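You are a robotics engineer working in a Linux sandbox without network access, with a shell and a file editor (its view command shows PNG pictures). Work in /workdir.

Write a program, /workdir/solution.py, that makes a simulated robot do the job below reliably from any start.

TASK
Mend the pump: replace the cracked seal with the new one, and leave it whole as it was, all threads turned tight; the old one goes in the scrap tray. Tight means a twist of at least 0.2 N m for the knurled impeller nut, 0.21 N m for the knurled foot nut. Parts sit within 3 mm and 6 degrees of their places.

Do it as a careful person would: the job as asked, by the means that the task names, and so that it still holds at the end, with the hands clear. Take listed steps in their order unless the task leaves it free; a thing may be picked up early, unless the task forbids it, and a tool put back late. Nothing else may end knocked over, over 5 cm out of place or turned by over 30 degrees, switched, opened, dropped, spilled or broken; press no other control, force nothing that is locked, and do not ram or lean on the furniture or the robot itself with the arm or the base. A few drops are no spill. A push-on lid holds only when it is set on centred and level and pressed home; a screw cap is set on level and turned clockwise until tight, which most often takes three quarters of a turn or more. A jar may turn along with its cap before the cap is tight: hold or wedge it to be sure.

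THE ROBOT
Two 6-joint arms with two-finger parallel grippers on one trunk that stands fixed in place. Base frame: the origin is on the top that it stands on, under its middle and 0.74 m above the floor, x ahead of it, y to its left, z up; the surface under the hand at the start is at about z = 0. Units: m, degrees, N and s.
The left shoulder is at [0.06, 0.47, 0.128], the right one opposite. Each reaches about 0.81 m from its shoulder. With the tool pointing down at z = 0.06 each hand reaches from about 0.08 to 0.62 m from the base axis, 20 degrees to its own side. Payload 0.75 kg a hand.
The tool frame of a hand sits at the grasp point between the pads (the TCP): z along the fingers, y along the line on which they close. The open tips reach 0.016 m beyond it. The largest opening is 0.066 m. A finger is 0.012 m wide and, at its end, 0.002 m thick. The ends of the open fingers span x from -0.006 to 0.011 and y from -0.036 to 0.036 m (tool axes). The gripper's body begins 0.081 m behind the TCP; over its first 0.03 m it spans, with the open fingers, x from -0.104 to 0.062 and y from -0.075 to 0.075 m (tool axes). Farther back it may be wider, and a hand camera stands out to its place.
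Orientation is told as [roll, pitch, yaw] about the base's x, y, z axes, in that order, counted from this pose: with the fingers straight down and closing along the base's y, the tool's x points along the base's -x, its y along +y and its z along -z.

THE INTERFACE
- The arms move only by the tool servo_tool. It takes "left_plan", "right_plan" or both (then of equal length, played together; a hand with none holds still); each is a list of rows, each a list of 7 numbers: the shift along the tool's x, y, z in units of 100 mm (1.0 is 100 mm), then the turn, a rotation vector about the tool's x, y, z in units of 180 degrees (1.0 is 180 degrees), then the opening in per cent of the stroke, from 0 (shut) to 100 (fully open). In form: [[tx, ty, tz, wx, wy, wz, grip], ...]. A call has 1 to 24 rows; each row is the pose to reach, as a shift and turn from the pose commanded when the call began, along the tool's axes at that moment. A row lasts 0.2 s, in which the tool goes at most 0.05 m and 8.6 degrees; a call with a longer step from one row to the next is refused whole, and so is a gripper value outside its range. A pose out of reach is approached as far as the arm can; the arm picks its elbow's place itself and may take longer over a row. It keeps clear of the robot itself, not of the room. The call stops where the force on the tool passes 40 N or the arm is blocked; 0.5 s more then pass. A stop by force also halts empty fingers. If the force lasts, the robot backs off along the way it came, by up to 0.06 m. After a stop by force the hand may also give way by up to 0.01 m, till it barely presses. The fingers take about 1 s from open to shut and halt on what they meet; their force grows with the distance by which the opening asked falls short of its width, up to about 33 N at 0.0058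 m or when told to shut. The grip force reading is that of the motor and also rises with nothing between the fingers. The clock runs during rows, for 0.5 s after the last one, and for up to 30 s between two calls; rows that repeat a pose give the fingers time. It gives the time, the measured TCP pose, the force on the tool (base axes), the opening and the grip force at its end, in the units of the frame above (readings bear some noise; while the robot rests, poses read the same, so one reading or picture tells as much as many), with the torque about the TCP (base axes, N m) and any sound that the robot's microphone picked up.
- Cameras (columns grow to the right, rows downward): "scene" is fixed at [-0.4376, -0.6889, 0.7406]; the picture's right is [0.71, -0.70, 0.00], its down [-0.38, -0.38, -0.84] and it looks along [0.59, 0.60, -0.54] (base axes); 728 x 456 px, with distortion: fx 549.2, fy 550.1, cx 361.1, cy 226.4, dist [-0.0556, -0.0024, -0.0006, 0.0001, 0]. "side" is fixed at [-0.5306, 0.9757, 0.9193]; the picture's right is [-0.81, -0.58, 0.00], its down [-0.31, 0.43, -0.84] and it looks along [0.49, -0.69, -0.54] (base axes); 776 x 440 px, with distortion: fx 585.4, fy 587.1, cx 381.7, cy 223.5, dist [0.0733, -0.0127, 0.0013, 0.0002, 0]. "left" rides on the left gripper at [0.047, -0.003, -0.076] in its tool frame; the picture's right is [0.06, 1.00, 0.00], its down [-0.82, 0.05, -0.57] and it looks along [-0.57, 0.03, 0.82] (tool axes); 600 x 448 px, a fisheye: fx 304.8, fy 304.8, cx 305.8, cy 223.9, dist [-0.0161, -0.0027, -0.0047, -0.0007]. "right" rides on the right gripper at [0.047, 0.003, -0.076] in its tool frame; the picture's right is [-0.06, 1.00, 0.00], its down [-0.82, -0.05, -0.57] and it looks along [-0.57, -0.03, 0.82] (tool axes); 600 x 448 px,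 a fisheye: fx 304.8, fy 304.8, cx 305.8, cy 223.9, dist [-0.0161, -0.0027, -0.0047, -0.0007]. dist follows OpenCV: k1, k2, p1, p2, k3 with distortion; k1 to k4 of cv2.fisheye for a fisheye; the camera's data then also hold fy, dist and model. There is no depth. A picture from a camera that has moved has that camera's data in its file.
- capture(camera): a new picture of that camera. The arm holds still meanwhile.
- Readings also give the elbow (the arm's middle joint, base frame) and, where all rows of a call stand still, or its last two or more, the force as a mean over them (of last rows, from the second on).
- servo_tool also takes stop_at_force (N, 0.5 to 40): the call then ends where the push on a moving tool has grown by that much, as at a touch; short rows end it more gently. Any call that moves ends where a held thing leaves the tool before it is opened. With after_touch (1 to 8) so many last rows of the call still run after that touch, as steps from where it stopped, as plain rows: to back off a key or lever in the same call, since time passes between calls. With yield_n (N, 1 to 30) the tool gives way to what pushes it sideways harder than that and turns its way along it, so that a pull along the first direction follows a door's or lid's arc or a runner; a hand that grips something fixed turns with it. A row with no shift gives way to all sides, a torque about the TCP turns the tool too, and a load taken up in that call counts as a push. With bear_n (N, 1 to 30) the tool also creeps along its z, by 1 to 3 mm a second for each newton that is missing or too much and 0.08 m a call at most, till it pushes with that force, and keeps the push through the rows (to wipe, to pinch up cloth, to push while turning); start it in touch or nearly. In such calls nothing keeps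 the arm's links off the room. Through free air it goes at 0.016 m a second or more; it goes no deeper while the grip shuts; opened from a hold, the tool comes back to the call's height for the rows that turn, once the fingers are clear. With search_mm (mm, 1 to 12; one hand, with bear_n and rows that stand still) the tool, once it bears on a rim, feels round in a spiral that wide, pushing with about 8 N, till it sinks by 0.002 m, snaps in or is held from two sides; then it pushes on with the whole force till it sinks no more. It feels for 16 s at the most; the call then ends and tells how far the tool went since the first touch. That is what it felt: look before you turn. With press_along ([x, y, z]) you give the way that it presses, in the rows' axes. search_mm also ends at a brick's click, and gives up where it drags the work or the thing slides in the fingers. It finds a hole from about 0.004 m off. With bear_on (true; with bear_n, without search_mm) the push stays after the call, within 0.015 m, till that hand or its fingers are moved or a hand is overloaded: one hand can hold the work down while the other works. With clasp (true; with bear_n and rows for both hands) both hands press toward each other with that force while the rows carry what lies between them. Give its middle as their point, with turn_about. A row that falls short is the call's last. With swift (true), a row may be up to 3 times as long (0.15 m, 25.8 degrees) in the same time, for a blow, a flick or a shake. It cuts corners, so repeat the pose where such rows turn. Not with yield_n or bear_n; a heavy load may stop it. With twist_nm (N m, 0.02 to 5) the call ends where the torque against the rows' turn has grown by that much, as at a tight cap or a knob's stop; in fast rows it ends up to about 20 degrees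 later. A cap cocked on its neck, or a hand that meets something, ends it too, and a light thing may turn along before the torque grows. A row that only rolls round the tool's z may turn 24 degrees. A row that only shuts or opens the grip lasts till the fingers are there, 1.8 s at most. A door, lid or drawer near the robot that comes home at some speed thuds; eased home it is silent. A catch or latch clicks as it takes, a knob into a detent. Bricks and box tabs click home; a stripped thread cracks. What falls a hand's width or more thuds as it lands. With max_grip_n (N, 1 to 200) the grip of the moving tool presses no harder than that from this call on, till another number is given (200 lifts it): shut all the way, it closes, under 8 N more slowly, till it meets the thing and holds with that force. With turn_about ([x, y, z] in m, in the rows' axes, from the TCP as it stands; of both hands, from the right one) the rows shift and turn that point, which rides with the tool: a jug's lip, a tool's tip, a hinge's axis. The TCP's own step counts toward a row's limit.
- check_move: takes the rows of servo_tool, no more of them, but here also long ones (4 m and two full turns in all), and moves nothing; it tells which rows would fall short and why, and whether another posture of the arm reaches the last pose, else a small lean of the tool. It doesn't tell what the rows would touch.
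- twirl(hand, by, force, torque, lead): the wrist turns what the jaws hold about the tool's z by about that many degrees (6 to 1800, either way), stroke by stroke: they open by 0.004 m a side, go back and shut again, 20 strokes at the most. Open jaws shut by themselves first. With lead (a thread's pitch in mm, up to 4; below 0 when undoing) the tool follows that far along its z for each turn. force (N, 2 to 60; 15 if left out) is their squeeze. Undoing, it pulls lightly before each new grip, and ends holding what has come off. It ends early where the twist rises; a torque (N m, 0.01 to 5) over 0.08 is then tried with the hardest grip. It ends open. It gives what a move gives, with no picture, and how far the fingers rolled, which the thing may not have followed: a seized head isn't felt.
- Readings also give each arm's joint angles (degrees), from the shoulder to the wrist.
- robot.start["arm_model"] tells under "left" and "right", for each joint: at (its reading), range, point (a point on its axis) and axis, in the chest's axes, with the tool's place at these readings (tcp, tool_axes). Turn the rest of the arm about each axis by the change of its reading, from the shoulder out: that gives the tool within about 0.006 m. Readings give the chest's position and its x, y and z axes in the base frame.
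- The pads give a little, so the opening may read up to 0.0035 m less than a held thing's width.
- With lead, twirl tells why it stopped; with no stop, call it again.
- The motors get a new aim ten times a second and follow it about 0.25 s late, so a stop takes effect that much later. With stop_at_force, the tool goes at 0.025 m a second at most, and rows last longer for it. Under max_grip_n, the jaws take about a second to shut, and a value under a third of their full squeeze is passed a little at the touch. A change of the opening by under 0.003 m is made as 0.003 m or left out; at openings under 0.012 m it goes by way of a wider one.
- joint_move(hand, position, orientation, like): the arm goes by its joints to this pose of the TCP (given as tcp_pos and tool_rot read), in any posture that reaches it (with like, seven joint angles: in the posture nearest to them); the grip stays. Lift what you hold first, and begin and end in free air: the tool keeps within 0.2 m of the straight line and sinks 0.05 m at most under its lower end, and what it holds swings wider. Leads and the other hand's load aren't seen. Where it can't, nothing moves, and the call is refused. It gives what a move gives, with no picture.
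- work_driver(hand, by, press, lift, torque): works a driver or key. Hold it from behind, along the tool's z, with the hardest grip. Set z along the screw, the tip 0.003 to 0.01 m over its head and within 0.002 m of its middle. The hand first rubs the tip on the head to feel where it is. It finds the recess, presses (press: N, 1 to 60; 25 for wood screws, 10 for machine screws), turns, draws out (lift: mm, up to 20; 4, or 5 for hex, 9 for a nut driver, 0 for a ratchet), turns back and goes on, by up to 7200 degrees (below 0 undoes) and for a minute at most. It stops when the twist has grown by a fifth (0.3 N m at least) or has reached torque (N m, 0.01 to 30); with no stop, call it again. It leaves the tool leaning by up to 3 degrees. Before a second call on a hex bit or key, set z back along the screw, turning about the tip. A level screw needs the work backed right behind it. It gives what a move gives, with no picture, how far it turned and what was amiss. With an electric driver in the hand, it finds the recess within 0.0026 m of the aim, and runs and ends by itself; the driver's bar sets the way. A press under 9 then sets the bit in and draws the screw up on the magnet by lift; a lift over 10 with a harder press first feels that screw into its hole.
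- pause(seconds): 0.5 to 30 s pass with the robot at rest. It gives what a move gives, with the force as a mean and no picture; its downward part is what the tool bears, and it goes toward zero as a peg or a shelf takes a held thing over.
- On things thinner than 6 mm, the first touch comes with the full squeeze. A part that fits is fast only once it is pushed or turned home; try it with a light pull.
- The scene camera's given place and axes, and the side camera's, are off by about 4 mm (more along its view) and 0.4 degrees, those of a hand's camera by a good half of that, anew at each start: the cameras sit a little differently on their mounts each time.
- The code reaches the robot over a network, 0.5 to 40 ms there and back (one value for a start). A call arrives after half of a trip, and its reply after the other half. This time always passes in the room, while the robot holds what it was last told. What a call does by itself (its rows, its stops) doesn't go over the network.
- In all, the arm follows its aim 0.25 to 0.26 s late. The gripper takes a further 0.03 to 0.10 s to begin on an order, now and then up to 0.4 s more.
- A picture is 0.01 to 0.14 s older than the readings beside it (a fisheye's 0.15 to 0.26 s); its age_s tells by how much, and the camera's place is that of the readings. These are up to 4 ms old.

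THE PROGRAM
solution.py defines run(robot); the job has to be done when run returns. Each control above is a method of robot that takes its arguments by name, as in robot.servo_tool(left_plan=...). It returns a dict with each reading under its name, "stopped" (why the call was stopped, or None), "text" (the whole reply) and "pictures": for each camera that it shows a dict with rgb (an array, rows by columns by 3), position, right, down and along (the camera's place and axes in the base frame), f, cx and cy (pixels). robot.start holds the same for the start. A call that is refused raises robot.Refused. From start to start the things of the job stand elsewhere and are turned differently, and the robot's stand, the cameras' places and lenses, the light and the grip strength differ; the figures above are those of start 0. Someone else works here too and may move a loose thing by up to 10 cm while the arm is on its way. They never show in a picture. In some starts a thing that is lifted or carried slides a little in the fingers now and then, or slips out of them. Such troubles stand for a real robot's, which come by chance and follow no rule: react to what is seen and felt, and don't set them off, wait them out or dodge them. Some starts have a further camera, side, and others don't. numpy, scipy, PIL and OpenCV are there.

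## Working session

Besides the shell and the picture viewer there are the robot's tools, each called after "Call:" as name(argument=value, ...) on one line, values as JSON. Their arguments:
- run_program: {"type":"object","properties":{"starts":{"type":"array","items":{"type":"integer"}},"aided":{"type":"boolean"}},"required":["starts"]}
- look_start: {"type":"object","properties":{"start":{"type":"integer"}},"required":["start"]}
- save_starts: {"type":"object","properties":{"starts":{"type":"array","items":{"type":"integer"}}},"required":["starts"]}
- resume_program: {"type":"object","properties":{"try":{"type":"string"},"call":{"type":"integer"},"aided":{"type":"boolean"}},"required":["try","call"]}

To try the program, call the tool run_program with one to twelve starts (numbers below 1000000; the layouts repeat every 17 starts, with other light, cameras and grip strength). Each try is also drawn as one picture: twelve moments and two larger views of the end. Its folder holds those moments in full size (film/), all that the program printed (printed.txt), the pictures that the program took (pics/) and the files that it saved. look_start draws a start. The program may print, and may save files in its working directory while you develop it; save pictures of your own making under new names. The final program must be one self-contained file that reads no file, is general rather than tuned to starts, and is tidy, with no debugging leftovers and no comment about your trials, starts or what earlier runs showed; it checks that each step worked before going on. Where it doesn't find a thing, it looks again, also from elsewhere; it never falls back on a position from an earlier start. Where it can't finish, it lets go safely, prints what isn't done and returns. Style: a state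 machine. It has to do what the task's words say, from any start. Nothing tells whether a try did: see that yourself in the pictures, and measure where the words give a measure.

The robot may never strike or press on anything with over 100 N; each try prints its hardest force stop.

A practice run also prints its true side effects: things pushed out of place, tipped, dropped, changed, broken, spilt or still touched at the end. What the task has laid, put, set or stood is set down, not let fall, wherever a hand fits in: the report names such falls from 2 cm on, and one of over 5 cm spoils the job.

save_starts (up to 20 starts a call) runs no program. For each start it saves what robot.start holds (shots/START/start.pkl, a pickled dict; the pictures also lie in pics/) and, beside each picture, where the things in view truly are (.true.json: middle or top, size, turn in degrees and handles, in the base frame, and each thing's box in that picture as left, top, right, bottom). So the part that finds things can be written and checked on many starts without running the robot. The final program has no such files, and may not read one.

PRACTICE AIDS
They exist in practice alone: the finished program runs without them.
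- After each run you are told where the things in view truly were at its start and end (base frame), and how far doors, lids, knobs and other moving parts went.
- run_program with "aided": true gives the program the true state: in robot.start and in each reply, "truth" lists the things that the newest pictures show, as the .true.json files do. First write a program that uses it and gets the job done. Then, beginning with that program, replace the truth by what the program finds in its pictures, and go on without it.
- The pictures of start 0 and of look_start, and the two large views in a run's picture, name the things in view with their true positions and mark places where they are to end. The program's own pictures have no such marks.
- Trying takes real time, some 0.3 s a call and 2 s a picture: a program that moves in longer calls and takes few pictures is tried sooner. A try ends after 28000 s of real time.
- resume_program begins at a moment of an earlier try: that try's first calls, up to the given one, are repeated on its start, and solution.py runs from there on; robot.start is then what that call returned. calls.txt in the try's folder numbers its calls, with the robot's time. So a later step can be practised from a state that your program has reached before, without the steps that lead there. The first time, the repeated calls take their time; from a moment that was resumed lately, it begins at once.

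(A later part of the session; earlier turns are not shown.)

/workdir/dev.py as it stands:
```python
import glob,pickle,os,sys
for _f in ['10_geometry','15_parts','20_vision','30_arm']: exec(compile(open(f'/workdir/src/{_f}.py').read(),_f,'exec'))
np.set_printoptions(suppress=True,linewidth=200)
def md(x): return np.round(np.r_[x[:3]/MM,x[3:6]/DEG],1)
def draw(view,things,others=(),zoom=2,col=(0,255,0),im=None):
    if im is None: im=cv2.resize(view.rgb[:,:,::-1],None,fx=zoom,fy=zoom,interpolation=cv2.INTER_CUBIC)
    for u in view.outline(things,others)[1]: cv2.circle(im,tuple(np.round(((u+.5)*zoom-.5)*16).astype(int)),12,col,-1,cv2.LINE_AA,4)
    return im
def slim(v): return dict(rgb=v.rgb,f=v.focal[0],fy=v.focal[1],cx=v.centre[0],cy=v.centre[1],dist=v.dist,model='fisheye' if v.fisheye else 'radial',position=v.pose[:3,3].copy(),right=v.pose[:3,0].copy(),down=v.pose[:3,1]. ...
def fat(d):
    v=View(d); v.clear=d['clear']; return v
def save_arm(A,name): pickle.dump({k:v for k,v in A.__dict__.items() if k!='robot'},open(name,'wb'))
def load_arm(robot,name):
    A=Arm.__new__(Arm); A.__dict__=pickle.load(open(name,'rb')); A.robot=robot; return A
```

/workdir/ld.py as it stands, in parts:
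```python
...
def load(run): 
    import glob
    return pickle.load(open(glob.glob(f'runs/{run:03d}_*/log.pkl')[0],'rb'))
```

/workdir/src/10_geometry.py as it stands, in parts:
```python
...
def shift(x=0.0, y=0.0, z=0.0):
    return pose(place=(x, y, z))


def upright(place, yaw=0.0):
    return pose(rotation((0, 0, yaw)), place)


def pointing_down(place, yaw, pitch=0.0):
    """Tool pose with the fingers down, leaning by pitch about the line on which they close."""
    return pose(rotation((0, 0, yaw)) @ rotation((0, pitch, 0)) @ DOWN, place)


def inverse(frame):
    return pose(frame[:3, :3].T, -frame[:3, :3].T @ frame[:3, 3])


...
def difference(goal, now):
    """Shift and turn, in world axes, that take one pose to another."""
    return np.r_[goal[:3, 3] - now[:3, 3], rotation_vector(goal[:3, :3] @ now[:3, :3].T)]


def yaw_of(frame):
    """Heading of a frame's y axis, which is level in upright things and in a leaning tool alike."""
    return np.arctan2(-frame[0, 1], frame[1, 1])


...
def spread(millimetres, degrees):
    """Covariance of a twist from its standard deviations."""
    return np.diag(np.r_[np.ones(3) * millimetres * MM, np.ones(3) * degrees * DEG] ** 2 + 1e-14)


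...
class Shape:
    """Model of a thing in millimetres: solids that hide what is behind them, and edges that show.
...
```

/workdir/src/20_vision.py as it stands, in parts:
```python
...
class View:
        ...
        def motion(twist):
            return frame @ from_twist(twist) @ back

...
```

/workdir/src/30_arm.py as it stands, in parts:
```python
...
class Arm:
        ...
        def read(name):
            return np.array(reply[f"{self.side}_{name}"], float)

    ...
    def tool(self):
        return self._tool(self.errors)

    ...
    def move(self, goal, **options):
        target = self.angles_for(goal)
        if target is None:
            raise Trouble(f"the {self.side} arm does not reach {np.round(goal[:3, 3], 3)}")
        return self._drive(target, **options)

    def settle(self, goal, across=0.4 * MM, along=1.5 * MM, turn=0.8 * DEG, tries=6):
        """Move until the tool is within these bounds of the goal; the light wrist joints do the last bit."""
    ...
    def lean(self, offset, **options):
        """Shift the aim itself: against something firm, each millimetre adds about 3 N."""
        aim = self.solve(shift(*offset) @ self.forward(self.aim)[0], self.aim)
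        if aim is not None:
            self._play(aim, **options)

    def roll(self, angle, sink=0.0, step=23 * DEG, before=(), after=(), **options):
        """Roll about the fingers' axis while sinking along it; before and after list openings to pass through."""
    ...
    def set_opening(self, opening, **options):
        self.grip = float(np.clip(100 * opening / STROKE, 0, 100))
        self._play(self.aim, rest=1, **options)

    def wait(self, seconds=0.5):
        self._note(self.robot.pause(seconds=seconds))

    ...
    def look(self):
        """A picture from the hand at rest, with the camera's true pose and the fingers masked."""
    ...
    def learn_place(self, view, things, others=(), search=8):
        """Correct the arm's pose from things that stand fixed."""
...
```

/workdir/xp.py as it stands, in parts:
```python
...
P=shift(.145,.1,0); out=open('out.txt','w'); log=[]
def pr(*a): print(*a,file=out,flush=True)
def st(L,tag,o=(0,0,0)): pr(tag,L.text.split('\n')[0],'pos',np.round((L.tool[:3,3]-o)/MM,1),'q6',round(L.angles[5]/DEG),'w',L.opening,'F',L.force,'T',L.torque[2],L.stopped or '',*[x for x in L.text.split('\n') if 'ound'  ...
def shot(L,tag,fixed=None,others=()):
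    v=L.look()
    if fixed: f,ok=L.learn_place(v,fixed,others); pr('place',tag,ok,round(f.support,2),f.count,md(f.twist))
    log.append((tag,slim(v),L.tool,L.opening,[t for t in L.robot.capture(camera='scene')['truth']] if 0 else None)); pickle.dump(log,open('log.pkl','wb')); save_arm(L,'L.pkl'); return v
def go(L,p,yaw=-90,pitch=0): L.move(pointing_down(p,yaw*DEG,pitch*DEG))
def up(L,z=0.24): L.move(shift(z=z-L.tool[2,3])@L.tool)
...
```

View /workdir/v/a.png

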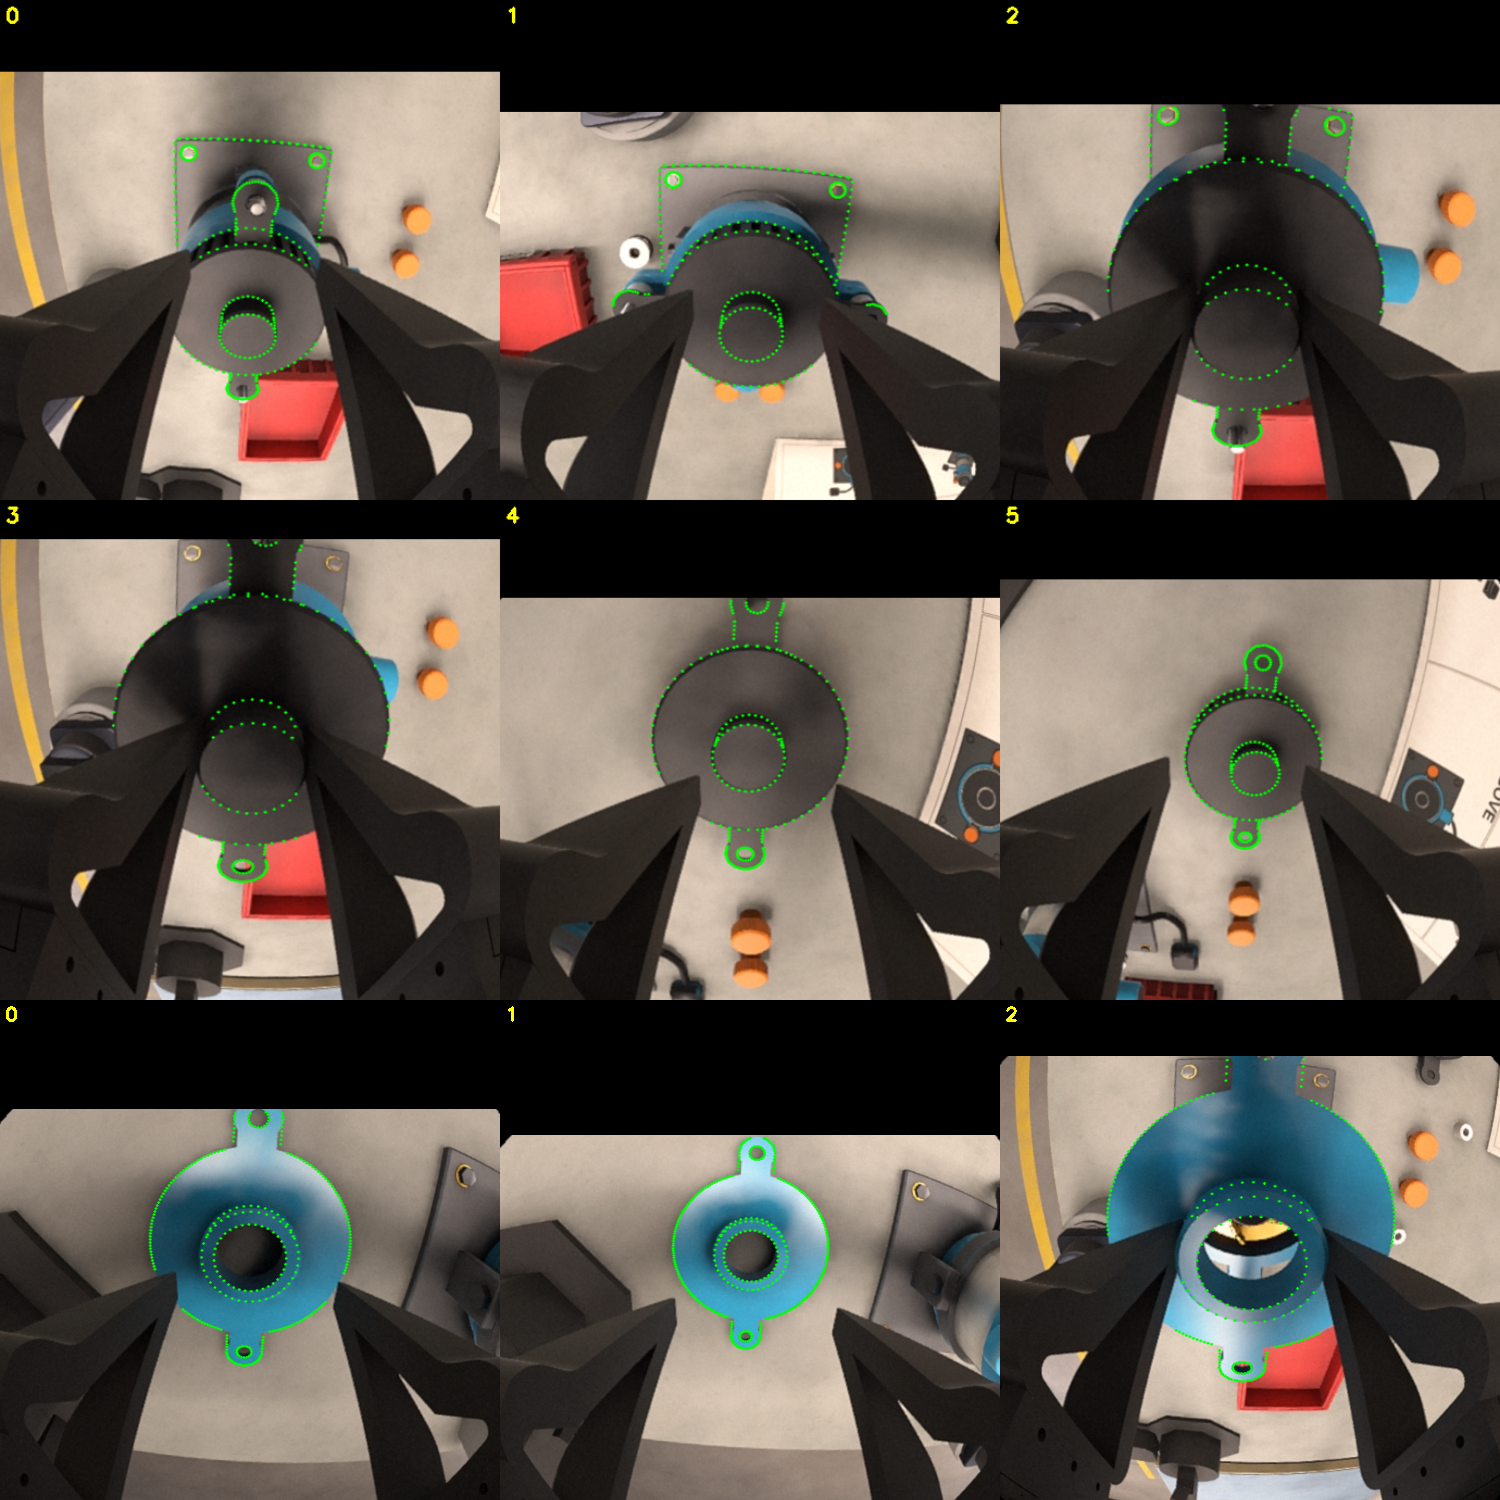

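```bash
cd /workdir && grep -n capture runs/012_start13/calls.txt | tail -22 | head -14; cat > src/15_parts.py <<'E'


# ---------------------------------------------------------------- the pump and its parts

class Trouble(Exception):
    """A step that did not work."""


def arc(x, y, z, radius, first, last, pieces):
    angles = np.linspace(first, last, pieces + 1) * DEG
    corners = np.c_[x + radius * np.cos(angles), y + radius * np.sin(angles), np.full(pieces + 1, z)]
    return list(zip(corners, corners[1:]))


def ears(z, half_width, root, neck, back):
    """Outline of the two ears that go round the studs."""
    sides = [((x * half_width, y * root, z), (x * half_width, y * neck, z)) for x in (1, -1) for y in (1, -1)]
    return sides + arc(0, STUD, z, 11.2, -back, 180 + back, 7) + arc(0, -STUD, z, 11.2, 180 - back, 360 + back, 7)


STUD = 66
CORNERS = [(70.5, 85.5), (-70.5, 85.5), (-70.5, -85.5), (70.5, -85.5)]
BODY = Shape(
    boxes=[(-70.5, 70.5, -85.5, 85.5, 0, 5.5), (50, 78, -13, 13, 95, 121), (-11, 11, -64, 64, 6, 55),
           (-11, 11, 46, 75, 112, 124), (-11, 11, -75, -46, 112, 124)],
    tubes=[(0, 0, 91.5, 124, 52, 44), (0, 0, 91, 96, 52, 0), (0, 0, 50, 91.5, 47.5, 0), (0, 0, 20, 50, 51, 0),
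           (0, 0, 96, 145, 4.8, 0), (0, STUD, 124, 158, 3.6, 0), (0, -STUD, 124, 158, 3.6, 0)],
    lines=[((*CORNERS[i - 1], z), (*CORNERS[i], z)) for i in range(4) for z in (0, 5.5)],
    rings=[(x * 57.5, y * 72.5, 7.5, 7) for x in (1, -1) for y in (1, -1)]
    + [(0, 0, 91.5, 52), (0, STUD, 158, 3.5), (0, -STUD, 158, 3.5)],
    flanks=[(0, 0, 92, 124, 52), (0, STUD, 130, 158, 3.5), (0, -STUD, 130, 158, 3.5), (0, 0, 135, 145, 4)])
VOLUTE = Shape(rings=[(0, 0, 123.9, 52), (0, 0, 123.9, 43.9), (0, 0, 96, 43.8)], lines=ears(123.9, 11, 53, STUD, 0),
               pitch=2.5)
SEAL = Shape(tubes=[(0, 0, 0, 14, 15, 5.5)], rings=[(0, 0, 13.8, 15), (0, 0, 13.8, 5.5), (0, 0, 0, 15)], pitch=2)
IMPELLER = Shape(tubes=[(0, 0, 0, 3.3, 38.2, 5.4), (0, 0, 0, 24, 11.3, 5.4)],
                 rings=[(0, 0, 3.2, 38.2), (0, 0, 24, 11.3), (0, 0, 24, 5.4)], flanks=[(0, 0, 12, 24, 11.3)], pitch=2)
IMPELLER_NUT = Shape(tubes=[(0, 0, 0, 14, 13, 0)], rings=[(0, 0, 13.4, 13.1), (0, 0, 0, 13.1)],
                     flanks=[(0, 0, 0, 14, 13.1)], pitch=2)
PLATE = Shape(tubes=[(0, 0, 0, 6.1, 52, 16.8), (0, 0, 0, 20.2, 22.6, 16.8), (0, STUD, 0, 6.1, 11.2, 4.5),
                     (0, -STUD, 0, 6.1, 11.2, 4.5)],
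              boxes=[(-10.8, 10.8, 50, 61, 0, 6.1), (-10.8, 10.8, -61, -50, 0, 6.1)],
              rings=[(0, 0, 20.2, 22.6), (0, 0, 20.2, 16.8), (0, STUD, 6.1, 4.5), (0, -STUD, 6.1, 4.5)],
              lines=arc(0, 0, 6.1, 52.1, -75, 75, 16) + arc(0, 0, 6.1, 52.1, 105, 255, 16) + ears(6.1, 10.8, 53, STUD, 0))
SPACER = Shape(tubes=[(0, 0, 0, 14, 9.1, 5.2)], rings=[(0, 0, 14.1, 9.1), (0, 0, 14.1, 5.2), (0, 0, 0, 9.1)],
               flanks=[(0, 0, 0, 14, 9.1)], pitch=2)
STRAINER = Shape(tubes=[(0, 0, 0, 24, 46, 0), (0, 0, 24, 40.3, 14.7, 0), (0, STUD, 14, 18.3, 11.2, 4.6),
                        (0, -STUD, 14, 18.3, 11.2, 4.6)],
                 boxes=[(-9, 9, 44, 61, 14, 18.3), (-9, 9, -61, -44, 14, 18.3)],
                 rings=[(0, 0, 24, 46), (0, 0, 40.3, 14.7), (0, 0, 0, 45.9), (0, STUD, 18.3, 4.6), (0, -STUD, 18.3, 4.6)],
                 lines=ears(18.3, 9.1, 48, 58, 30), flanks=[(0, 0, 25, 39, 14.7)])
FOOT_NUT = Shape(tubes=[(0, 0, 14, 26, 14, 0), (0, 0, 0, 14, 9.2, 0)],
                 rings=[(0, 0, 26, 14), (0, 0, 14.2, 14), (0, 0, 0, 9.2)],
                 flanks=[(0, 0, 14, 26, 14), (0, 0, 0, 14, 9.2)], pitch=2)
E
cat >> xp.py <<'E'
def keep(L,tag,v): log.append((tag,slim(v),L.tool,L.opening,None)); pickle.dump(log,open('log.pkl','wb')); save_arm(L,'L.pkl')
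def locate(L,shape,at,yaw=-90,tilt=0.05,others=()):
    top=shape.tubes[:,3].max(); up(L); go(L,(at[0,3],at[1,3],.24),yaw); go(L,(at[0,3],at[1,3],at[2,3]+top+.05),yaw)
    v=L.look(); f=v.fit([(shape,at)],at,spread([5,5,1+tilt],[tilt,tilt,5]),others,search=25); keep(L,'locate',v); pr('locate',round(f.support,2),f.count,md(f.twist)); return f.motion@at
def take(L,shape,at,h,w,yaw=-90):
    L.set_opening(w); g=at@pointing_down((0,0,h),yaw*DEG-yaw_of(at)); L.settle(g,across=.6*MM,along=1*MM,tries=4); G=inverse(L.tool)@at; L.set_opening(0); st(L,'take',g[:3,3]); up(L,L.tool[2,3]+.03); return G
def inhand(L,v,shape,G):
    at=L.tool@G; f=v.fit([(shape,at)],L.tool@shift(z=.014),spread([1.5,1,1.5],[1,2,1]),search=10); pr('inhand',round(f.support,2),f.count,md(f.twist)); return inverse(L.tool)@f.motion@at
def rel(L,G,seat): return md(difference(L.tool@G,seat))
def hover(L,shape,G,seat,entry,fixed,yaw=-90,round_=True,off=(0,0)):
    """entry: height of the part above its seat at which it meets the pin"""
    def goal(h): 
        s=shift(off[0],off[1],h)@seat
        if round_: s=s@upright((0,0,0),yaw*DEG-yaw_of(s@inverse(G)))
        return s@inverse(G)
    up(L); L.move(shift(z=.24-goal(0)[2,3])@goal(0))
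    for h in (entry+.012,entry+.004):
        L.settle(goal(h),tries=1); v=L.look(); G=inhand(L,v,shape,G); f,ok=L.learn_place(v,fixed,[(shape,L.tool@G)]); pr('place',ok,round(f.support,2),f.count,md(f.twist),'rel',rel(L,G,seat)); keep(L,'hover',v)
    L.settle(goal(entry+.002),across=.3*MM,along=2*MM,tries=3); pr('settled',rel(L,G,seat)); return G,goal
def sink(L,G,seat,goal,entry):
    for h in (entry-.003,entry-.008,entry/2,0,-.003):
        if h>rel(L,G,seat)[2]*MM: continue
        L.move(goal(h),free=False,rest=1); st(L,f'sink {h:.3f} {rel(L,G,seat)}')
        if rel(L,G,seat)[2]*MM>h+.006: pr('STUCK'); return False
    return True
E
cat > solution.py <<'E'
exec(open('/workdir/xp.py').read())
def run(robot):
    L=load_arm(robot,'/workdir/runs/012_start13/L.pkl')
    B=[(BODY,P),(VOLUTE,P)]
    def truth(n,c='left'):
        for t in robot.capture(camera=c)['truth']:
            if n in t['name']: pr({k:v for k,v in t.items() if k!='box'})
    at=locate(L,SEAL,shift(.248,.38,0)); G=take(L,SEAL,at,.022,.044); seat=P@shift(z=.096)
    G,goal=hover(L,SEAL,G,seat,.05,B); sink(L,G,seat,goal,.05); L.set_opening(.044); up(L,.19); truth('cracked'); shot(L,'seal on',B+[(SEAL,seat)])
    at=locate(L,IMPELLER,shift(.246,.19,.004),tilt=6,yaw=-170); G=take(L,IMPELLER,at,.033,.04,yaw=-170); seat=P@shift(z=.110)
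    G,goal=hover(L,IMPELLER,G,seat,.036,B); sink(L,G,seat,goal,.036); L.set_opening(.04); up(L,.19); truth('open imp'); shot(L,'imp on',B+[(IMPELLER,seat)])
    B+=[(IMPELLER,seat)]
    at=locate(L,IMPELLER_NUT,shift(.365,.106,0)); G=take(L,IMPELLER_NUT,at,.021,.04); seat=P@shift(z=.134)
    up(L); go(L,(.145,.1,.24),-90); L.roll(L.angles[5]-160*DEG)
    G,goal=hover(L,IMPELLER_NUT,G,seat,.012,B,yaw=yaw_of(L.tool)/DEG)
    for k in range(5): L.lean((0,0,-.002)); st(L,f'lean {rel(L,G,seat)}')
    truth('impeller nut'); shot(L,'nut on'); pickle.dump(G,open('G.pkl','wb'))
E
```

```text
459:459 841.9 s capture
462:462 846.0 s capture
465:465 848.2 s capture
468:468 850.0 s capture
474:474 861.2 s capture
475:475 861.2 s capture
478:478 863.8 s capture
479:479 863.8 s capture
482:482 866.2 s capture
483:483 866.2 s capture
486:486 868.6 s capture
487:487 868.7 s capture
490:490 871.3 s capture
491:491 871.3 s capture
```

Call:
resume_program(try="runs/012_start13", call=468, aided=true)

```text
start 13: the program ran to its end; ended at 946 s after 100 calls; force stops 0; side effects: rp hub nut is still touched; picture: runs/013_start13/film.png
truly, at the start (base frame, m): new seal middle [0.156, -0.009, 0.007], turned -29.0 degrees; suction plate middle [0.145, 0.1, 0.134], turned -90.0 degrees; strainer basket middle [0.145, 0.1, 0.15], turned -90.0 degrees; stud spacer middle [0.145, 0.166, 0.137], turned -90.0 degrees; stud spacer middle [0.145, 0.034, 0.137], turned -90.0 degrees; knurled foot nut middle [0.145, 0.166, 0.161], turned -90.0 degrees; knurled foot nut middle [0.145, 0.034, 0.161], turned -90.0 degrees; scrap tray top [0.22, -0.16, 0.008], turned -90.0 degrees; drainage pump leaflet middle [0.512, 0.357, 0.133], turned -92.0 degrees; scrap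 tray middle [0.22, -0.16, 0.022], turned -90.0 degrees
truly, at the end (base frame, m): new seal middle [0.156, -0.009, 0.007], turned -29.0 degrees; open impeller middle [0.145, 0.1, 0.122], turned -6.0 degrees; suction plate middle [0.138, 0.281, 0.01], turned -178.0 degrees; strainer basket middle [0.305, 0.272, 0.02], turned -90.0 degrees; stud spacer middle [0.311, 0.029, 0.007], turned -90.0 degrees; stud spacer middle [0.365, 0.16, 0.007], turned -91.0 degrees; knurled foot nut middle [0.31, 0.083, 0.013], turned -75.0 degrees; knurled foot nut middle [0.309, 0.133, 0.013], turned 169.0 degrees; knurled impeller nut middle [0.145, 0.1, 0.148], turned -94.0 degrees; cracked seal middle [0.145, 0.1, 0.103], turned -90.0 degrees; scrap tray top [0.22, -0.16, 0.008], turned -90.0 degrees; scrap tray middle [0.22, -0.16, 0.022], turned -90.0 degrees; drainage pump leaflet middle [0.512, 0.357, 0.133], turned -92.0 degrees
```

```bash
cd /workdir && cat runs/013_start13/out.txt; tail -1 runs/013_start13/calls.txt
```

```text
locate 0.89 103 [ 1.3 -0.7 -0.3 -0.  -0.  -0. ]
take t: 861.8 pos [-0.4  0.3 -1.8] q6 -66 w 0.0289 F [ 0.7 -0.5  6.1] T -0.09 
inhand 0.69 77 [-0.8 -0.3  0.4  0.1 -1.5  0. ]
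place True 0.89 276 [-0.1  0.1 -0.1  0.1 -0.   0. ] rel [ 2.1 -0.6 61.  -0.8 -0.7  0.2]
inhand 0.66 77 [ 0.1 -0.1 -0.1 -0.4 -1.7 -0. ]
place True 0.87 295 [-0.2  0.   0.   0.  -0.  -0. ] rel [ 1.6  1.2 54.6 -1.7 -1.1  0.1]
settled [ 0.4 -0.1 52.9 -0.2 -0.2  0.2]
sink 0.047 [-0.4 -0.3 47.2  0.1  0.1  0.1] t: 874.4 pos [144.8  99.8 163.8] q6 -13 w 0.0289 F [-1.  -1.5  3.9] T -0.01 
sink 0.042 [ 0.4 -0.6 42.2  0.2  0.   0.4] t: 875.3 pos [145.5  99.6 158.8] q6 -13 w 0.0289 F [ 0.6 -1.4  4.9] T 0.02 
sink 0.025 [ 0.3 -0.2 25.3  0.1 -0.   0.4] t: 876.2 pos [145.4 100.  141.9] q6 -13 w 0.0289 F [ 0.8 -1.6  4.5] T -0.01 
sink 0.000 [ 0.3 -0.4  1.1 -0.1 -0.1  0.4] t: 877.2 pos [145.4  99.8 117.7] q6 -13 w 0.0289 F [ 1.6 -2.4  4.4] T 0.06 
sink -0.003 [ 0.3 -0.5  0.6 -0.2 -0.1  0.3] t: 878.1 pos [145.4  99.7 117.2] q6 -13 w 0.0289 F [-0.1  0.2  8.4] T 0.05 
{'name': 'cracked seal', 'centre': [0.145, 0.1, 0.103], 'size': [0.03, 0.03, 0.014], 'yaw': -90.0, 'tilt': 0, 'foot_top_z': [0.096, 0.11]}
place seal on True 0.86 443 [-0.1  0.2 -0.1  0.   0.  -0. ]
locate 0.92 153 [-0.3 -1.5 -0.4 -2.3  6.4  0. ]
take t: 894.1 pos [-0.5 -0.  -2.1] q6 -123 w 0.0233 F [-2.6  2.8  1.8] T 0.14 
inhand 0.9 109 [-0.4  0.2 -0.3 -0.1 -0.3  0. ]
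place True 0.84 232 [ 0.2 -0.4 -0.  -0.  -0.   0. ] rel [-0.8  1.9 48.3  0.1 -0.1 80.5]
inhand 0.92 109 [ 0.1 -0.  -0.1  0.1  0.1  0. ]
place True 0.89 231 [ 0.  -0.  -0.3  0.  -0.   0. ] rel [-1.1  0.8 40.4  0.2  0.3 79.9]
settled [-0.9 -0.3 36.2 -0.1 -0.2 80. ]
sink 0.033 [ 0.9 -0.5 33.2 -0.1 -0.2 80.1] t: 907.3 pos [145.6  99.3 173.6] q6 -13 w 0.0233 F [0.1 0.  1.9] T -0.05 
sink 0.028 [ 0.9  0.1 28.5  0.1  0.2 80.4] t: 908.2 pos [145.9 100.  168.9] q6 -13 w 0.0233 F [ 0.8 -0.3  1.8] T -0.02 
sink 0.018 [ 0.7 -0.1 18.9 -0.2 -0.  80.2] t: 909.2 pos [145.4  99.9 159.3] q6 -13 w 0.0233 F [ 0.7 -1.5  2.2] T 0.01 
sink 0.000 [ 0.3 -0.5  0.4 -0.1 -0.  80.2] t: 910.1 pos [145.   99.4 140.8] q6 -13 w 0.0233 F [0.9 0.2 2.6] T -0.01 
sink -0.003 [ 0.6 -1.1 -0.1 -0.2  0.  80.2] t: 911.1 pos [145.4  98.9 140.3] q6 -13 w 0.0233 F [ 0.1 -1.7  8.8] T -0.06 
{'name': 'open impeller', 'centre': [0.145, 0.1, 0.122], 'size': [0.076, 0.076, 0.024], 'yaw': -6.0, 'tilt': 0, 'foot_top_z': [0.11, 0.134]}
place imp on True 0.91 437 [-0.1  0.2  0.1  0.   0.  -0.1]
locate 0.41 78 [ 0.7 -1.  -0.2  0.  -0.  -0. ]
take t: 925.7 pos [-1.3 -0.2 -3.1] q6 -40 w 0.0248 F [ 1.2 -3.   3.7] T -0.06 
inhand 0.9 41 [-0.7 -0.4  2.2 -0.1  0.   0. ]
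place True 0.89 369 [ 0.6 -0.5  0.1 -0.1  0.  -0. ] rel [  1.4   1.8  23.5   0.4   0.3 173.4]
inhand 0.9 42 [-0.6  0.1  1.1 -0.1 -0.3 -0. ]
place True 0.9 349 [-0.1  0.1 -0.  -0.1  0.1 -0. ] rel [  0.4   0.5  14.6   0.2  -0.5 173.3]
settled [ -0.4  -0.1  13.7  -0.   -0.6 173.6]
lean [ -0.4   0.5  12.5  -0.   -0.9 173.7] t: 941.7 pos [144.8  98.6 167.4] q6 160 w 0.0248 F [ 0.3 -0.2  2.4] T -0.07 
lean [ -0.5   0.2  11.5  -0.   -0.8 173.7] t: 942.4 pos [144.7  98.3 166.4] q6 160 w 0.0248 F [ 0.5 -0.8  3.9] T -0.06 
lean [ -0.8   0.9   8.7  -0.   -0.9 173.7] t: 943.2 pos [144.4  99.1 163.6] q6 160 w 0.0248 F [ 0.7 -1.2  4. ] T -0.06 
lean [ -0.8   1.1   7.4  -0.   -0.9 173.7] t: 943.9 pos [144.4  99.3 162.3] q6 160 w 0.0248 F [ 0.5 -0.7  3.7] T -0.04 
lean [ -0.3   1.3   4.7  -0.   -1.  173.8] t: 944.6 pos [144.9  99.4 159.5] q6 160 w 0.0248 F [ 1.8 -1.   5.5] T -0.03 
{'name': 'knurled impeller nut', 'centre': [0.145, 0.1, 0.148], 'size': [0.026, 0.026, 0.014], 'yaw': -94.0, 'tilt': 0, 'foot_top_z': [0.141, 0.155]}
568 945.8 s capture
```

```bash
cd /workdir && cat > solution.py <<'E'
exec(open('/workdir/xp.py').read())
def run(robot):
    L=load_arm(robot,'/workdir/runs/013_start13/L.pkl'); G=pickle.load(open('/workdir/runs/013_start13/G.pkl','rb')); seat=P@shift(z=.134)
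    def truth(n,c='left'):
        for t in robot.capture(camera=c)['truth']:
            if n in t['name']: pr({k:v for k,v in t.items() if k not in('box','size','name')})
    for k in range(3): L.lean((0,0,-.0015)); st(L,f'lean {rel(L,G,seat)}')
    truth('impeller nut')
    for k in range(10):
        L.roll(320*DEG,1.2*MM,before=[0],twist_nm=0.15); st(L,f'turn {rel(L,G,seat)}'); truth('impeller nut')
        if L.stopped: break
        L.roll(-320*DEG,before=[.036]); st(L,'back')
    pr(L.text)
    shot(L,'tight?')
    for k in range(8):
        L.roll(4*DEG,step=2*DEG); L.wait(); st(L,f'more {L.angles[5]/DEG:.1f} aim {L.aim[5]/DEG:.1f}'); truth('impeller nut')
E
```

```text
(no output)
```

Call:
resume_program(try="runs/013_start13", call=568, aided=true)

```text
start 13: the program ran to its end; ended at 1018 s after 50 calls; force stops 0; side effects: rp impeller is still touched; rp hub nut is still touched; picture: runs/014_start13/film.png
truly, at the start (base frame, m): new seal middle [0.156, -0.009, 0.007], turned -29.0 degrees; suction plate middle [0.145, 0.1, 0.134], turned -90.0 degrees; strainer basket middle [0.145, 0.1, 0.15], turned -90.0 degrees; stud spacer middle [0.145, 0.166, 0.137], turned -90.0 degrees; stud spacer middle [0.145, 0.034, 0.137], turned -90.0 degrees; knurled foot nut middle [0.145, 0.166, 0.161], turned -90.0 degrees; knurled foot nut middle [0.145, 0.034, 0.161], turned -90.0 degrees; scrap tray top [0.22, -0.16, 0.008], turned -90.0 degrees; drainage pump leaflet middle [0.512, 0.357, 0.133], turned -92.0 degrees; scrap tray middle [0.22, -0.16, 0.022], turned -90.0 degrees
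truly, at the end (base frame, m): new seal middle [0.156, -0.009, 0.007], turned -29.0 degrees; open impeller middle [0.144, 0.1, 0.122], turned 166.0 degrees; suction plate middle [0.138, 0.281, 0.01], turned -178.0 degrees; strainer basket middle [0.305, 0.272, 0.02], turned -90.0 degrees; stud spacer middle [0.311, 0.029, 0.007], turned -90.0 degrees; stud spacer middle [0.365, 0.16, 0.007], turned -91.0 degrees; knurled foot nut middle [0.31, 0.083, 0.013], turned -75.0 degrees; knurled foot nut middle [0.309, 0.133, 0.013], turned 169.0 degrees; knurled impeller nut middle [0.145, 0.1, 0.141], turned -121.0 degrees; scrap tray top [0.22, -0.16, 0.008], turned -90.0 degrees; scrap tray middle [0.22, -0.16, 0.022], turned -90.0 degrees; drainage pump leaflet middle [0.512, 0.357, 0.133], turned -92.0 degrees
```

```bash
cd /workdir && cat runs/014_start13/out.txt; tail -1 runs/014_start13/calls.txt; ls runs/014_start13; cat runs/014_start13/printed.txt
```

```text
lean [ -0.1   1.3   4.4  -0.   -1.  173.8] t: 946.5 pos [145.1  99.4 159.2] q6 160 w 0.0248 F [1.6 1.  6.3] T -0.03 
lean [ -0.1   1.3   4.3  -0.   -0.9 173.7] t: 947.3 pos [145.1  99.4 159.2] q6 160 w 0.0248 F [ 1.6 -0.6 12.9] T -0.07 
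lean [ -0.1   1.2   4.3  -0.2  -0.7 173.7] t: 948.0 pos [145.1  99.4 159.1] q6 160 w 0.0248 F [ 1.5 -0.4 15.1] T -0.04 
{'centre': [0.145, 0.1, 0.148], 'yaw': -94.0, 'tilt': 0, 'foot_top_z': [0.141, 0.155]}
turn [  -1.2    0.8    3.2   -0.3    0.8 -145.8] t: 951.6 pos [145.2  99.5 158. ] q6 -160 w 0.0248 F [ 0.5  0.9 15.6] T -0.01 
{'centre': [0.145, 0.1, 0.147], 'yaw': -54.0, 'tilt': 0, 'foot_top_z': [0.14, 0.154]}
back t: 955.4 pos [143.1  98.6 151.3] q6 160 w 0.0359 F [-0.2  1.8  0.6] T 0.01 
turn [  -1.1    0.8   -4.5   -0.2    1.4 -145.9] t: 959.1 pos [145.3  99.3 150.3] q6 -160 w 0.0248 F [ 0.6 -1.1  0.2] T 0.01 
{'centre': [0.145, 0.1, 0.146], 'yaw': -11.0, 'tilt': 0, 'foot_top_z': [0.139, 0.153]}
back t: 962.9 pos [142.4  98.8 149.9] q6 159 w 0.0355 F [-0.7  3.2 -0.1] T -0.03 
turn [  -1.3    0.9   -5.8   -0.2    1.5 -145.7] t: 966.6 pos [145.1  99.4 149. ] q6 -159 w 0.0248 F [ 1.  -0.9  3.7] T 0.0 
{'centre': [0.145, 0.1, 0.145], 'yaw': 32.0, 'tilt': 0, 'foot_top_z': [0.138, 0.152]}
back t: 970.4 pos [143.1  99.  148.9] q6 159 w 0.0355 F [0.2 2.  1.1] T 0.0 
turn [  -1.1    1.    -6.6   -0.2    1.5 -145.8] t: 974.1 pos [145.3  99.5 148.2] q6 -159 w 0.0248 F [1.2 0.1 3.2] T -0.03 
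{'centre': [0.145, 0.1, 0.144], 'yaw': 75.0, 'tilt': 0, 'foot_top_z': [0.137, 0.151]}
back t: 977.9 pos [142.4  98.8 147.8] q6 159 w 0.0355 F [0.1 0.6 2.9] T -0.01 
turn [  -0.6    0.1   -8.    -0.3    1.2 -145.9] t: 981.6 pos [145.8  98.7 146.9] q6 -160 w 0.0244 F [1.  0.2 0.3] T 0.0 
{'centre': [0.145, 0.1, 0.143], 'yaw': 114.0, 'tilt': 0, 'foot_top_z': [0.136, 0.15]}
back t: 985.4 pos [142.3  98.6 146.3] q6 160 w 0.0363 F [-1.   2.4 -0.2] T 0.01 
turn [  -0.8    0.6   -9.5   -0.3    1.4 -145.7] t: 991.1 pos [145.6  99.1 145.3] q6 -159 w 0.0237 F [ 1.4 -3.7  5.5] T 0.02 
{'centre': [0.145, 0.1, 0.142], 'yaw': 152.0, 'tilt': 0, 'foot_top_z': [0.135, 0.149]}
back t: 994.9 pos [142.   98.7 145.1] q6 160 w 0.0355 F [0.6 0.5 0.6] T 0.0 
turn [ -0.7  -0.7 -10.5  -0.4   1.2 -76.2] t: 999.5 pos [146.2  99.9 144.4] q6 -90 w 0.0229 F [-2.2  3.8 -0.9] T -0.16 stopped in row 13 (left hand): the torque grew by the amount asked; the commanded pose is now the measured one
{'centre': [0.145, 0.1, 0.141], 'yaw': -98.0, 'tilt': 0, 'foot_top_z': [0.134, 0.148]}
t: 999.5
left_tcp_pos: [0.1432, 0.1038, 0.1458]
left_tool_rot: [-0.9, -3.7, -164.4]
left_contact_force: [-2.2, 3.8, -0.9]
left_torque: [-0.5, -0.18, -0.16]
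left_grip_width: 0.0229
left_grasp_force: 32.7
left_joint angles: [75.2, 5.5, 0.0, 99.1, 3.8, 76.3, -90.2]
left_elbow: [0.082, 0.3848, 0.421]
right_tcp_pos: [0.3009, -0.4702, 0.3248]
right_tool_rot: [-0.1, 0.7, 0.1]
right_contact_force: [0.6, -0.8, -0.3]
right_torque: [-0.01, 0.01, -0.03]
right_grip_width: 0.0659
right_grasp_force: 0.0
right_joint angles: [0.0, -19.0, 0.0, 90.9, -0.1, 108.9, -0.2]
right_elbow: [0.018, -0.4699, 0.431]
left joints allow a turn about the tool's z of: [80.0, -260.0]
chest position: [0.0001, -0.0001, 0.128]
chest axes: [[1.0, 0.0, 0.0], [0.0, 1.0, 0.0], [0.0, 0.0, 1.0]]
stopped in row 13 (left hand): the torque grew by the amount asked; the commanded pose is now the measured one
more -91.9 aim -94.1 t: 1002.8 pos [146.2  99.9 144.4] q6 -92 w 0.0229 F [-0.8  2.  -0.1] T 0.17 
{'centre': [0.145, 0.1, 0.141], 'yaw': -100.0, 'tilt': 0, 'foot_top_z': [0.134, 0.148]}
more -95.7 aim -98.1 t: 1005.0 pos [146.2  99.9 144.4] q6 -96 w 0.0233 F [ 0.3 -2.3 -1. ] T 0.25 
{'centre': [0.145, 0.1, 0.141], 'yaw': -104.0, 'tilt': 0, 'foot_top_z': [0.134, 0.148]}
more -99.2 aim -102.1 t: 1007.2 pos [146.2  99.7 144.4] q6 -99 w 0.0233 F [-0.4 -0.6  0.3] T 0.25 
{'centre': [0.145, 0.1, 0.141], 'yaw': -107.0, 'tilt': 0, 'foot_top_z': [0.134, 0.148]}
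more -103.0 aim -106.1 t: 1009.3 pos [146.4  99.7 144.3] q6 -103 w 0.0233 F [-0.4 -1.3  0. ] T 0.3 
{'centre': [0.145, 0.1, 0.141], 'yaw': -110.0, 'tilt': 0, 'foot_top_z': [0.134, 0.148]}
more -107.2 aim -110.1 t: 1011.6 pos [146.7  99.7 144.3] q6 -107 w 0.0233 F [-0.8 -2.4  0.7] T 0.23 
{'centre': [0.145, 0.1, 0.141], 'yaw': -113.0, 'tilt': 0, 'foot_top_z': [0.134, 0.148]}
more -111.0 aim -114.1 t: 1013.8 pos [146.9  99.7 144.3] q6 -111 w 0.0233 F [ 0.7 -2.   0. ] T 0.25 
{'centre': [0.145, 0.1, 0.141], 'yaw': -116.0, 'tilt': 0, 'foot_top_z': [0.134, 0.148]}
more -114.9 aim -118.1 t: 1016.0 pos [147.1  99.6 144.3] q6 -115 w 0.0237 F [-1.   0.2 -0.3] T 0.29 
{'centre': [0.145, 0.1, 0.141], 'yaw': -118.0, 'tilt': 0, 'foot_top_z': [0.134, 0.148]}
more -119.0 aim -122.1 t: 1018.2 pos [147.5  99.2 144.3] q6 -119 w 0.0233 F [ 1.3 -3.8  0. ] T 0.23 
{'centre': [0.145, 0.1, 0.141], 'yaw': -121.0, 'tilt': 0, 'foot_top_z': [0.134, 0.148]}
618 1018.2 s capture
L.pkl
calls.txt
film
film.png
log.pkl
out.txt
pics
printed.txt
solution.py
```

```bash
cd /workdir && grep -n . runs/014_start13/calls.txt | tail -30 | head -8; cat > solution.py <<'E'
exec(open('/workdir/xp.py').read())
def run(robot):
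    L=load_arm(robot,'/workdir/runs/014_start13/L.pkl')
    def truth(n,c='left'):
        return [(t['yaw'],t['foot_top_z'][0]) for t in robot.capture(camera=c)['truth'] if n in t['name']]
    def rep(tag):
        T=[]
        for i in range(3): L.wait(); T.append(L.torque[2])
        pr(tag,f'q {L.angles[5]/DEG:.1f} defl {(L.angles[5]-L.aim[5])/DEG:.2f} T',T,np.round(L.tool[:3,3]/MM,1),L.opening,truth('knurled impeller nut'),truth('open imp'),L.stopped,*[x for x in L.text.split('\n') if 'ound' in x])
    L.set_opening(.036); L.move(pointing_down((.145,.1,.165),yaw_of(L.tool))); L.roll(L.angles[5]-140*DEG); L.settle(pointing_down((.145,.1,.153),yaw_of(L.tool)),along=1*MM); L.set_opening(0); rep('grip')
    for k in range(10): L.roll(1*DEG); rep('+1')
    for k in range(16): L.roll(6*DEG,step=3*DEG); rep('+6')
    for k in range(12): L.roll(-1*DEG); rep('-1')
    for k in range(16): L.roll(-6*DEG,step=3*DEG); rep('-6')
E
```

```text
589:589 991.1 s capture
590:590 994.9 s servo_tool
591:591 999.5 s servo_tool
592:592 999.5 s capture
593:593 1000.6 s pause
594:594 1000.6 s capture
595:595 1001.8 s servo_tool
596:596 1002.8 s pause
```

Call:
resume_program(try="runs/014_start13", call=594, aided=true)

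```text
start 13: the program ran to its end; ended at 1235 s after 336 calls; force stops 0; side effects: none; picture: runs/015_start13/film.png
truly, at the start (base frame, m): new seal middle [0.156, -0.009, 0.007], turned -29.0 degrees; suction plate middle [0.145, 0.1, 0.134], turned -90.0 degrees; strainer basket middle [0.145, 0.1, 0.15], turned -90.0 degrees; stud spacer middle [0.145, 0.166, 0.137], turned -90.0 degrees; stud spacer middle [0.145, 0.034, 0.137], turned -90.0 degrees; knurled foot nut middle [0.145, 0.166, 0.161], turned -90.0 degrees; knurled foot nut middle [0.145, 0.034, 0.161], turned -90.0 degrees; scrap tray top [0.22, -0.16, 0.008], turned -90.0 degrees; drainage pump leaflet middle [0.512, 0.357, 0.133], turned -92.0 degrees; scrap tray middle [0.22, -0.16, 0.022], turned -90.0 degrees
truly, at the end (base frame, m): new seal middle [0.156, -0.009, 0.007], turned -29.0 degrees; open impeller middle [0.145, 0.1, 0.122], turned 173.0 degrees; suction plate middle [0.138, 0.281, 0.01], turned -178.0 degrees; strainer basket middle [0.305, 0.272, 0.02], turned -90.0 degrees; stud spacer middle [0.311, 0.029, 0.007], turned -90.0 degrees; stud spacer middle [0.365, 0.16, 0.007], turned -91.0 degrees; knurled foot nut middle [0.31, 0.083, 0.013], turned -75.0 degrees; knurled foot nut middle [0.309, 0.133, 0.013], turned 169.0 degrees; knurled impeller nut middle [0.145, 0.1, 0.141], turned -115.0 degrees; scrap tray top [0.22, -0.16, 0.008], turned -90.0 degrees; scrap tray middle [0.22, -0.16, 0.022], turned -90.0 degrees
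```

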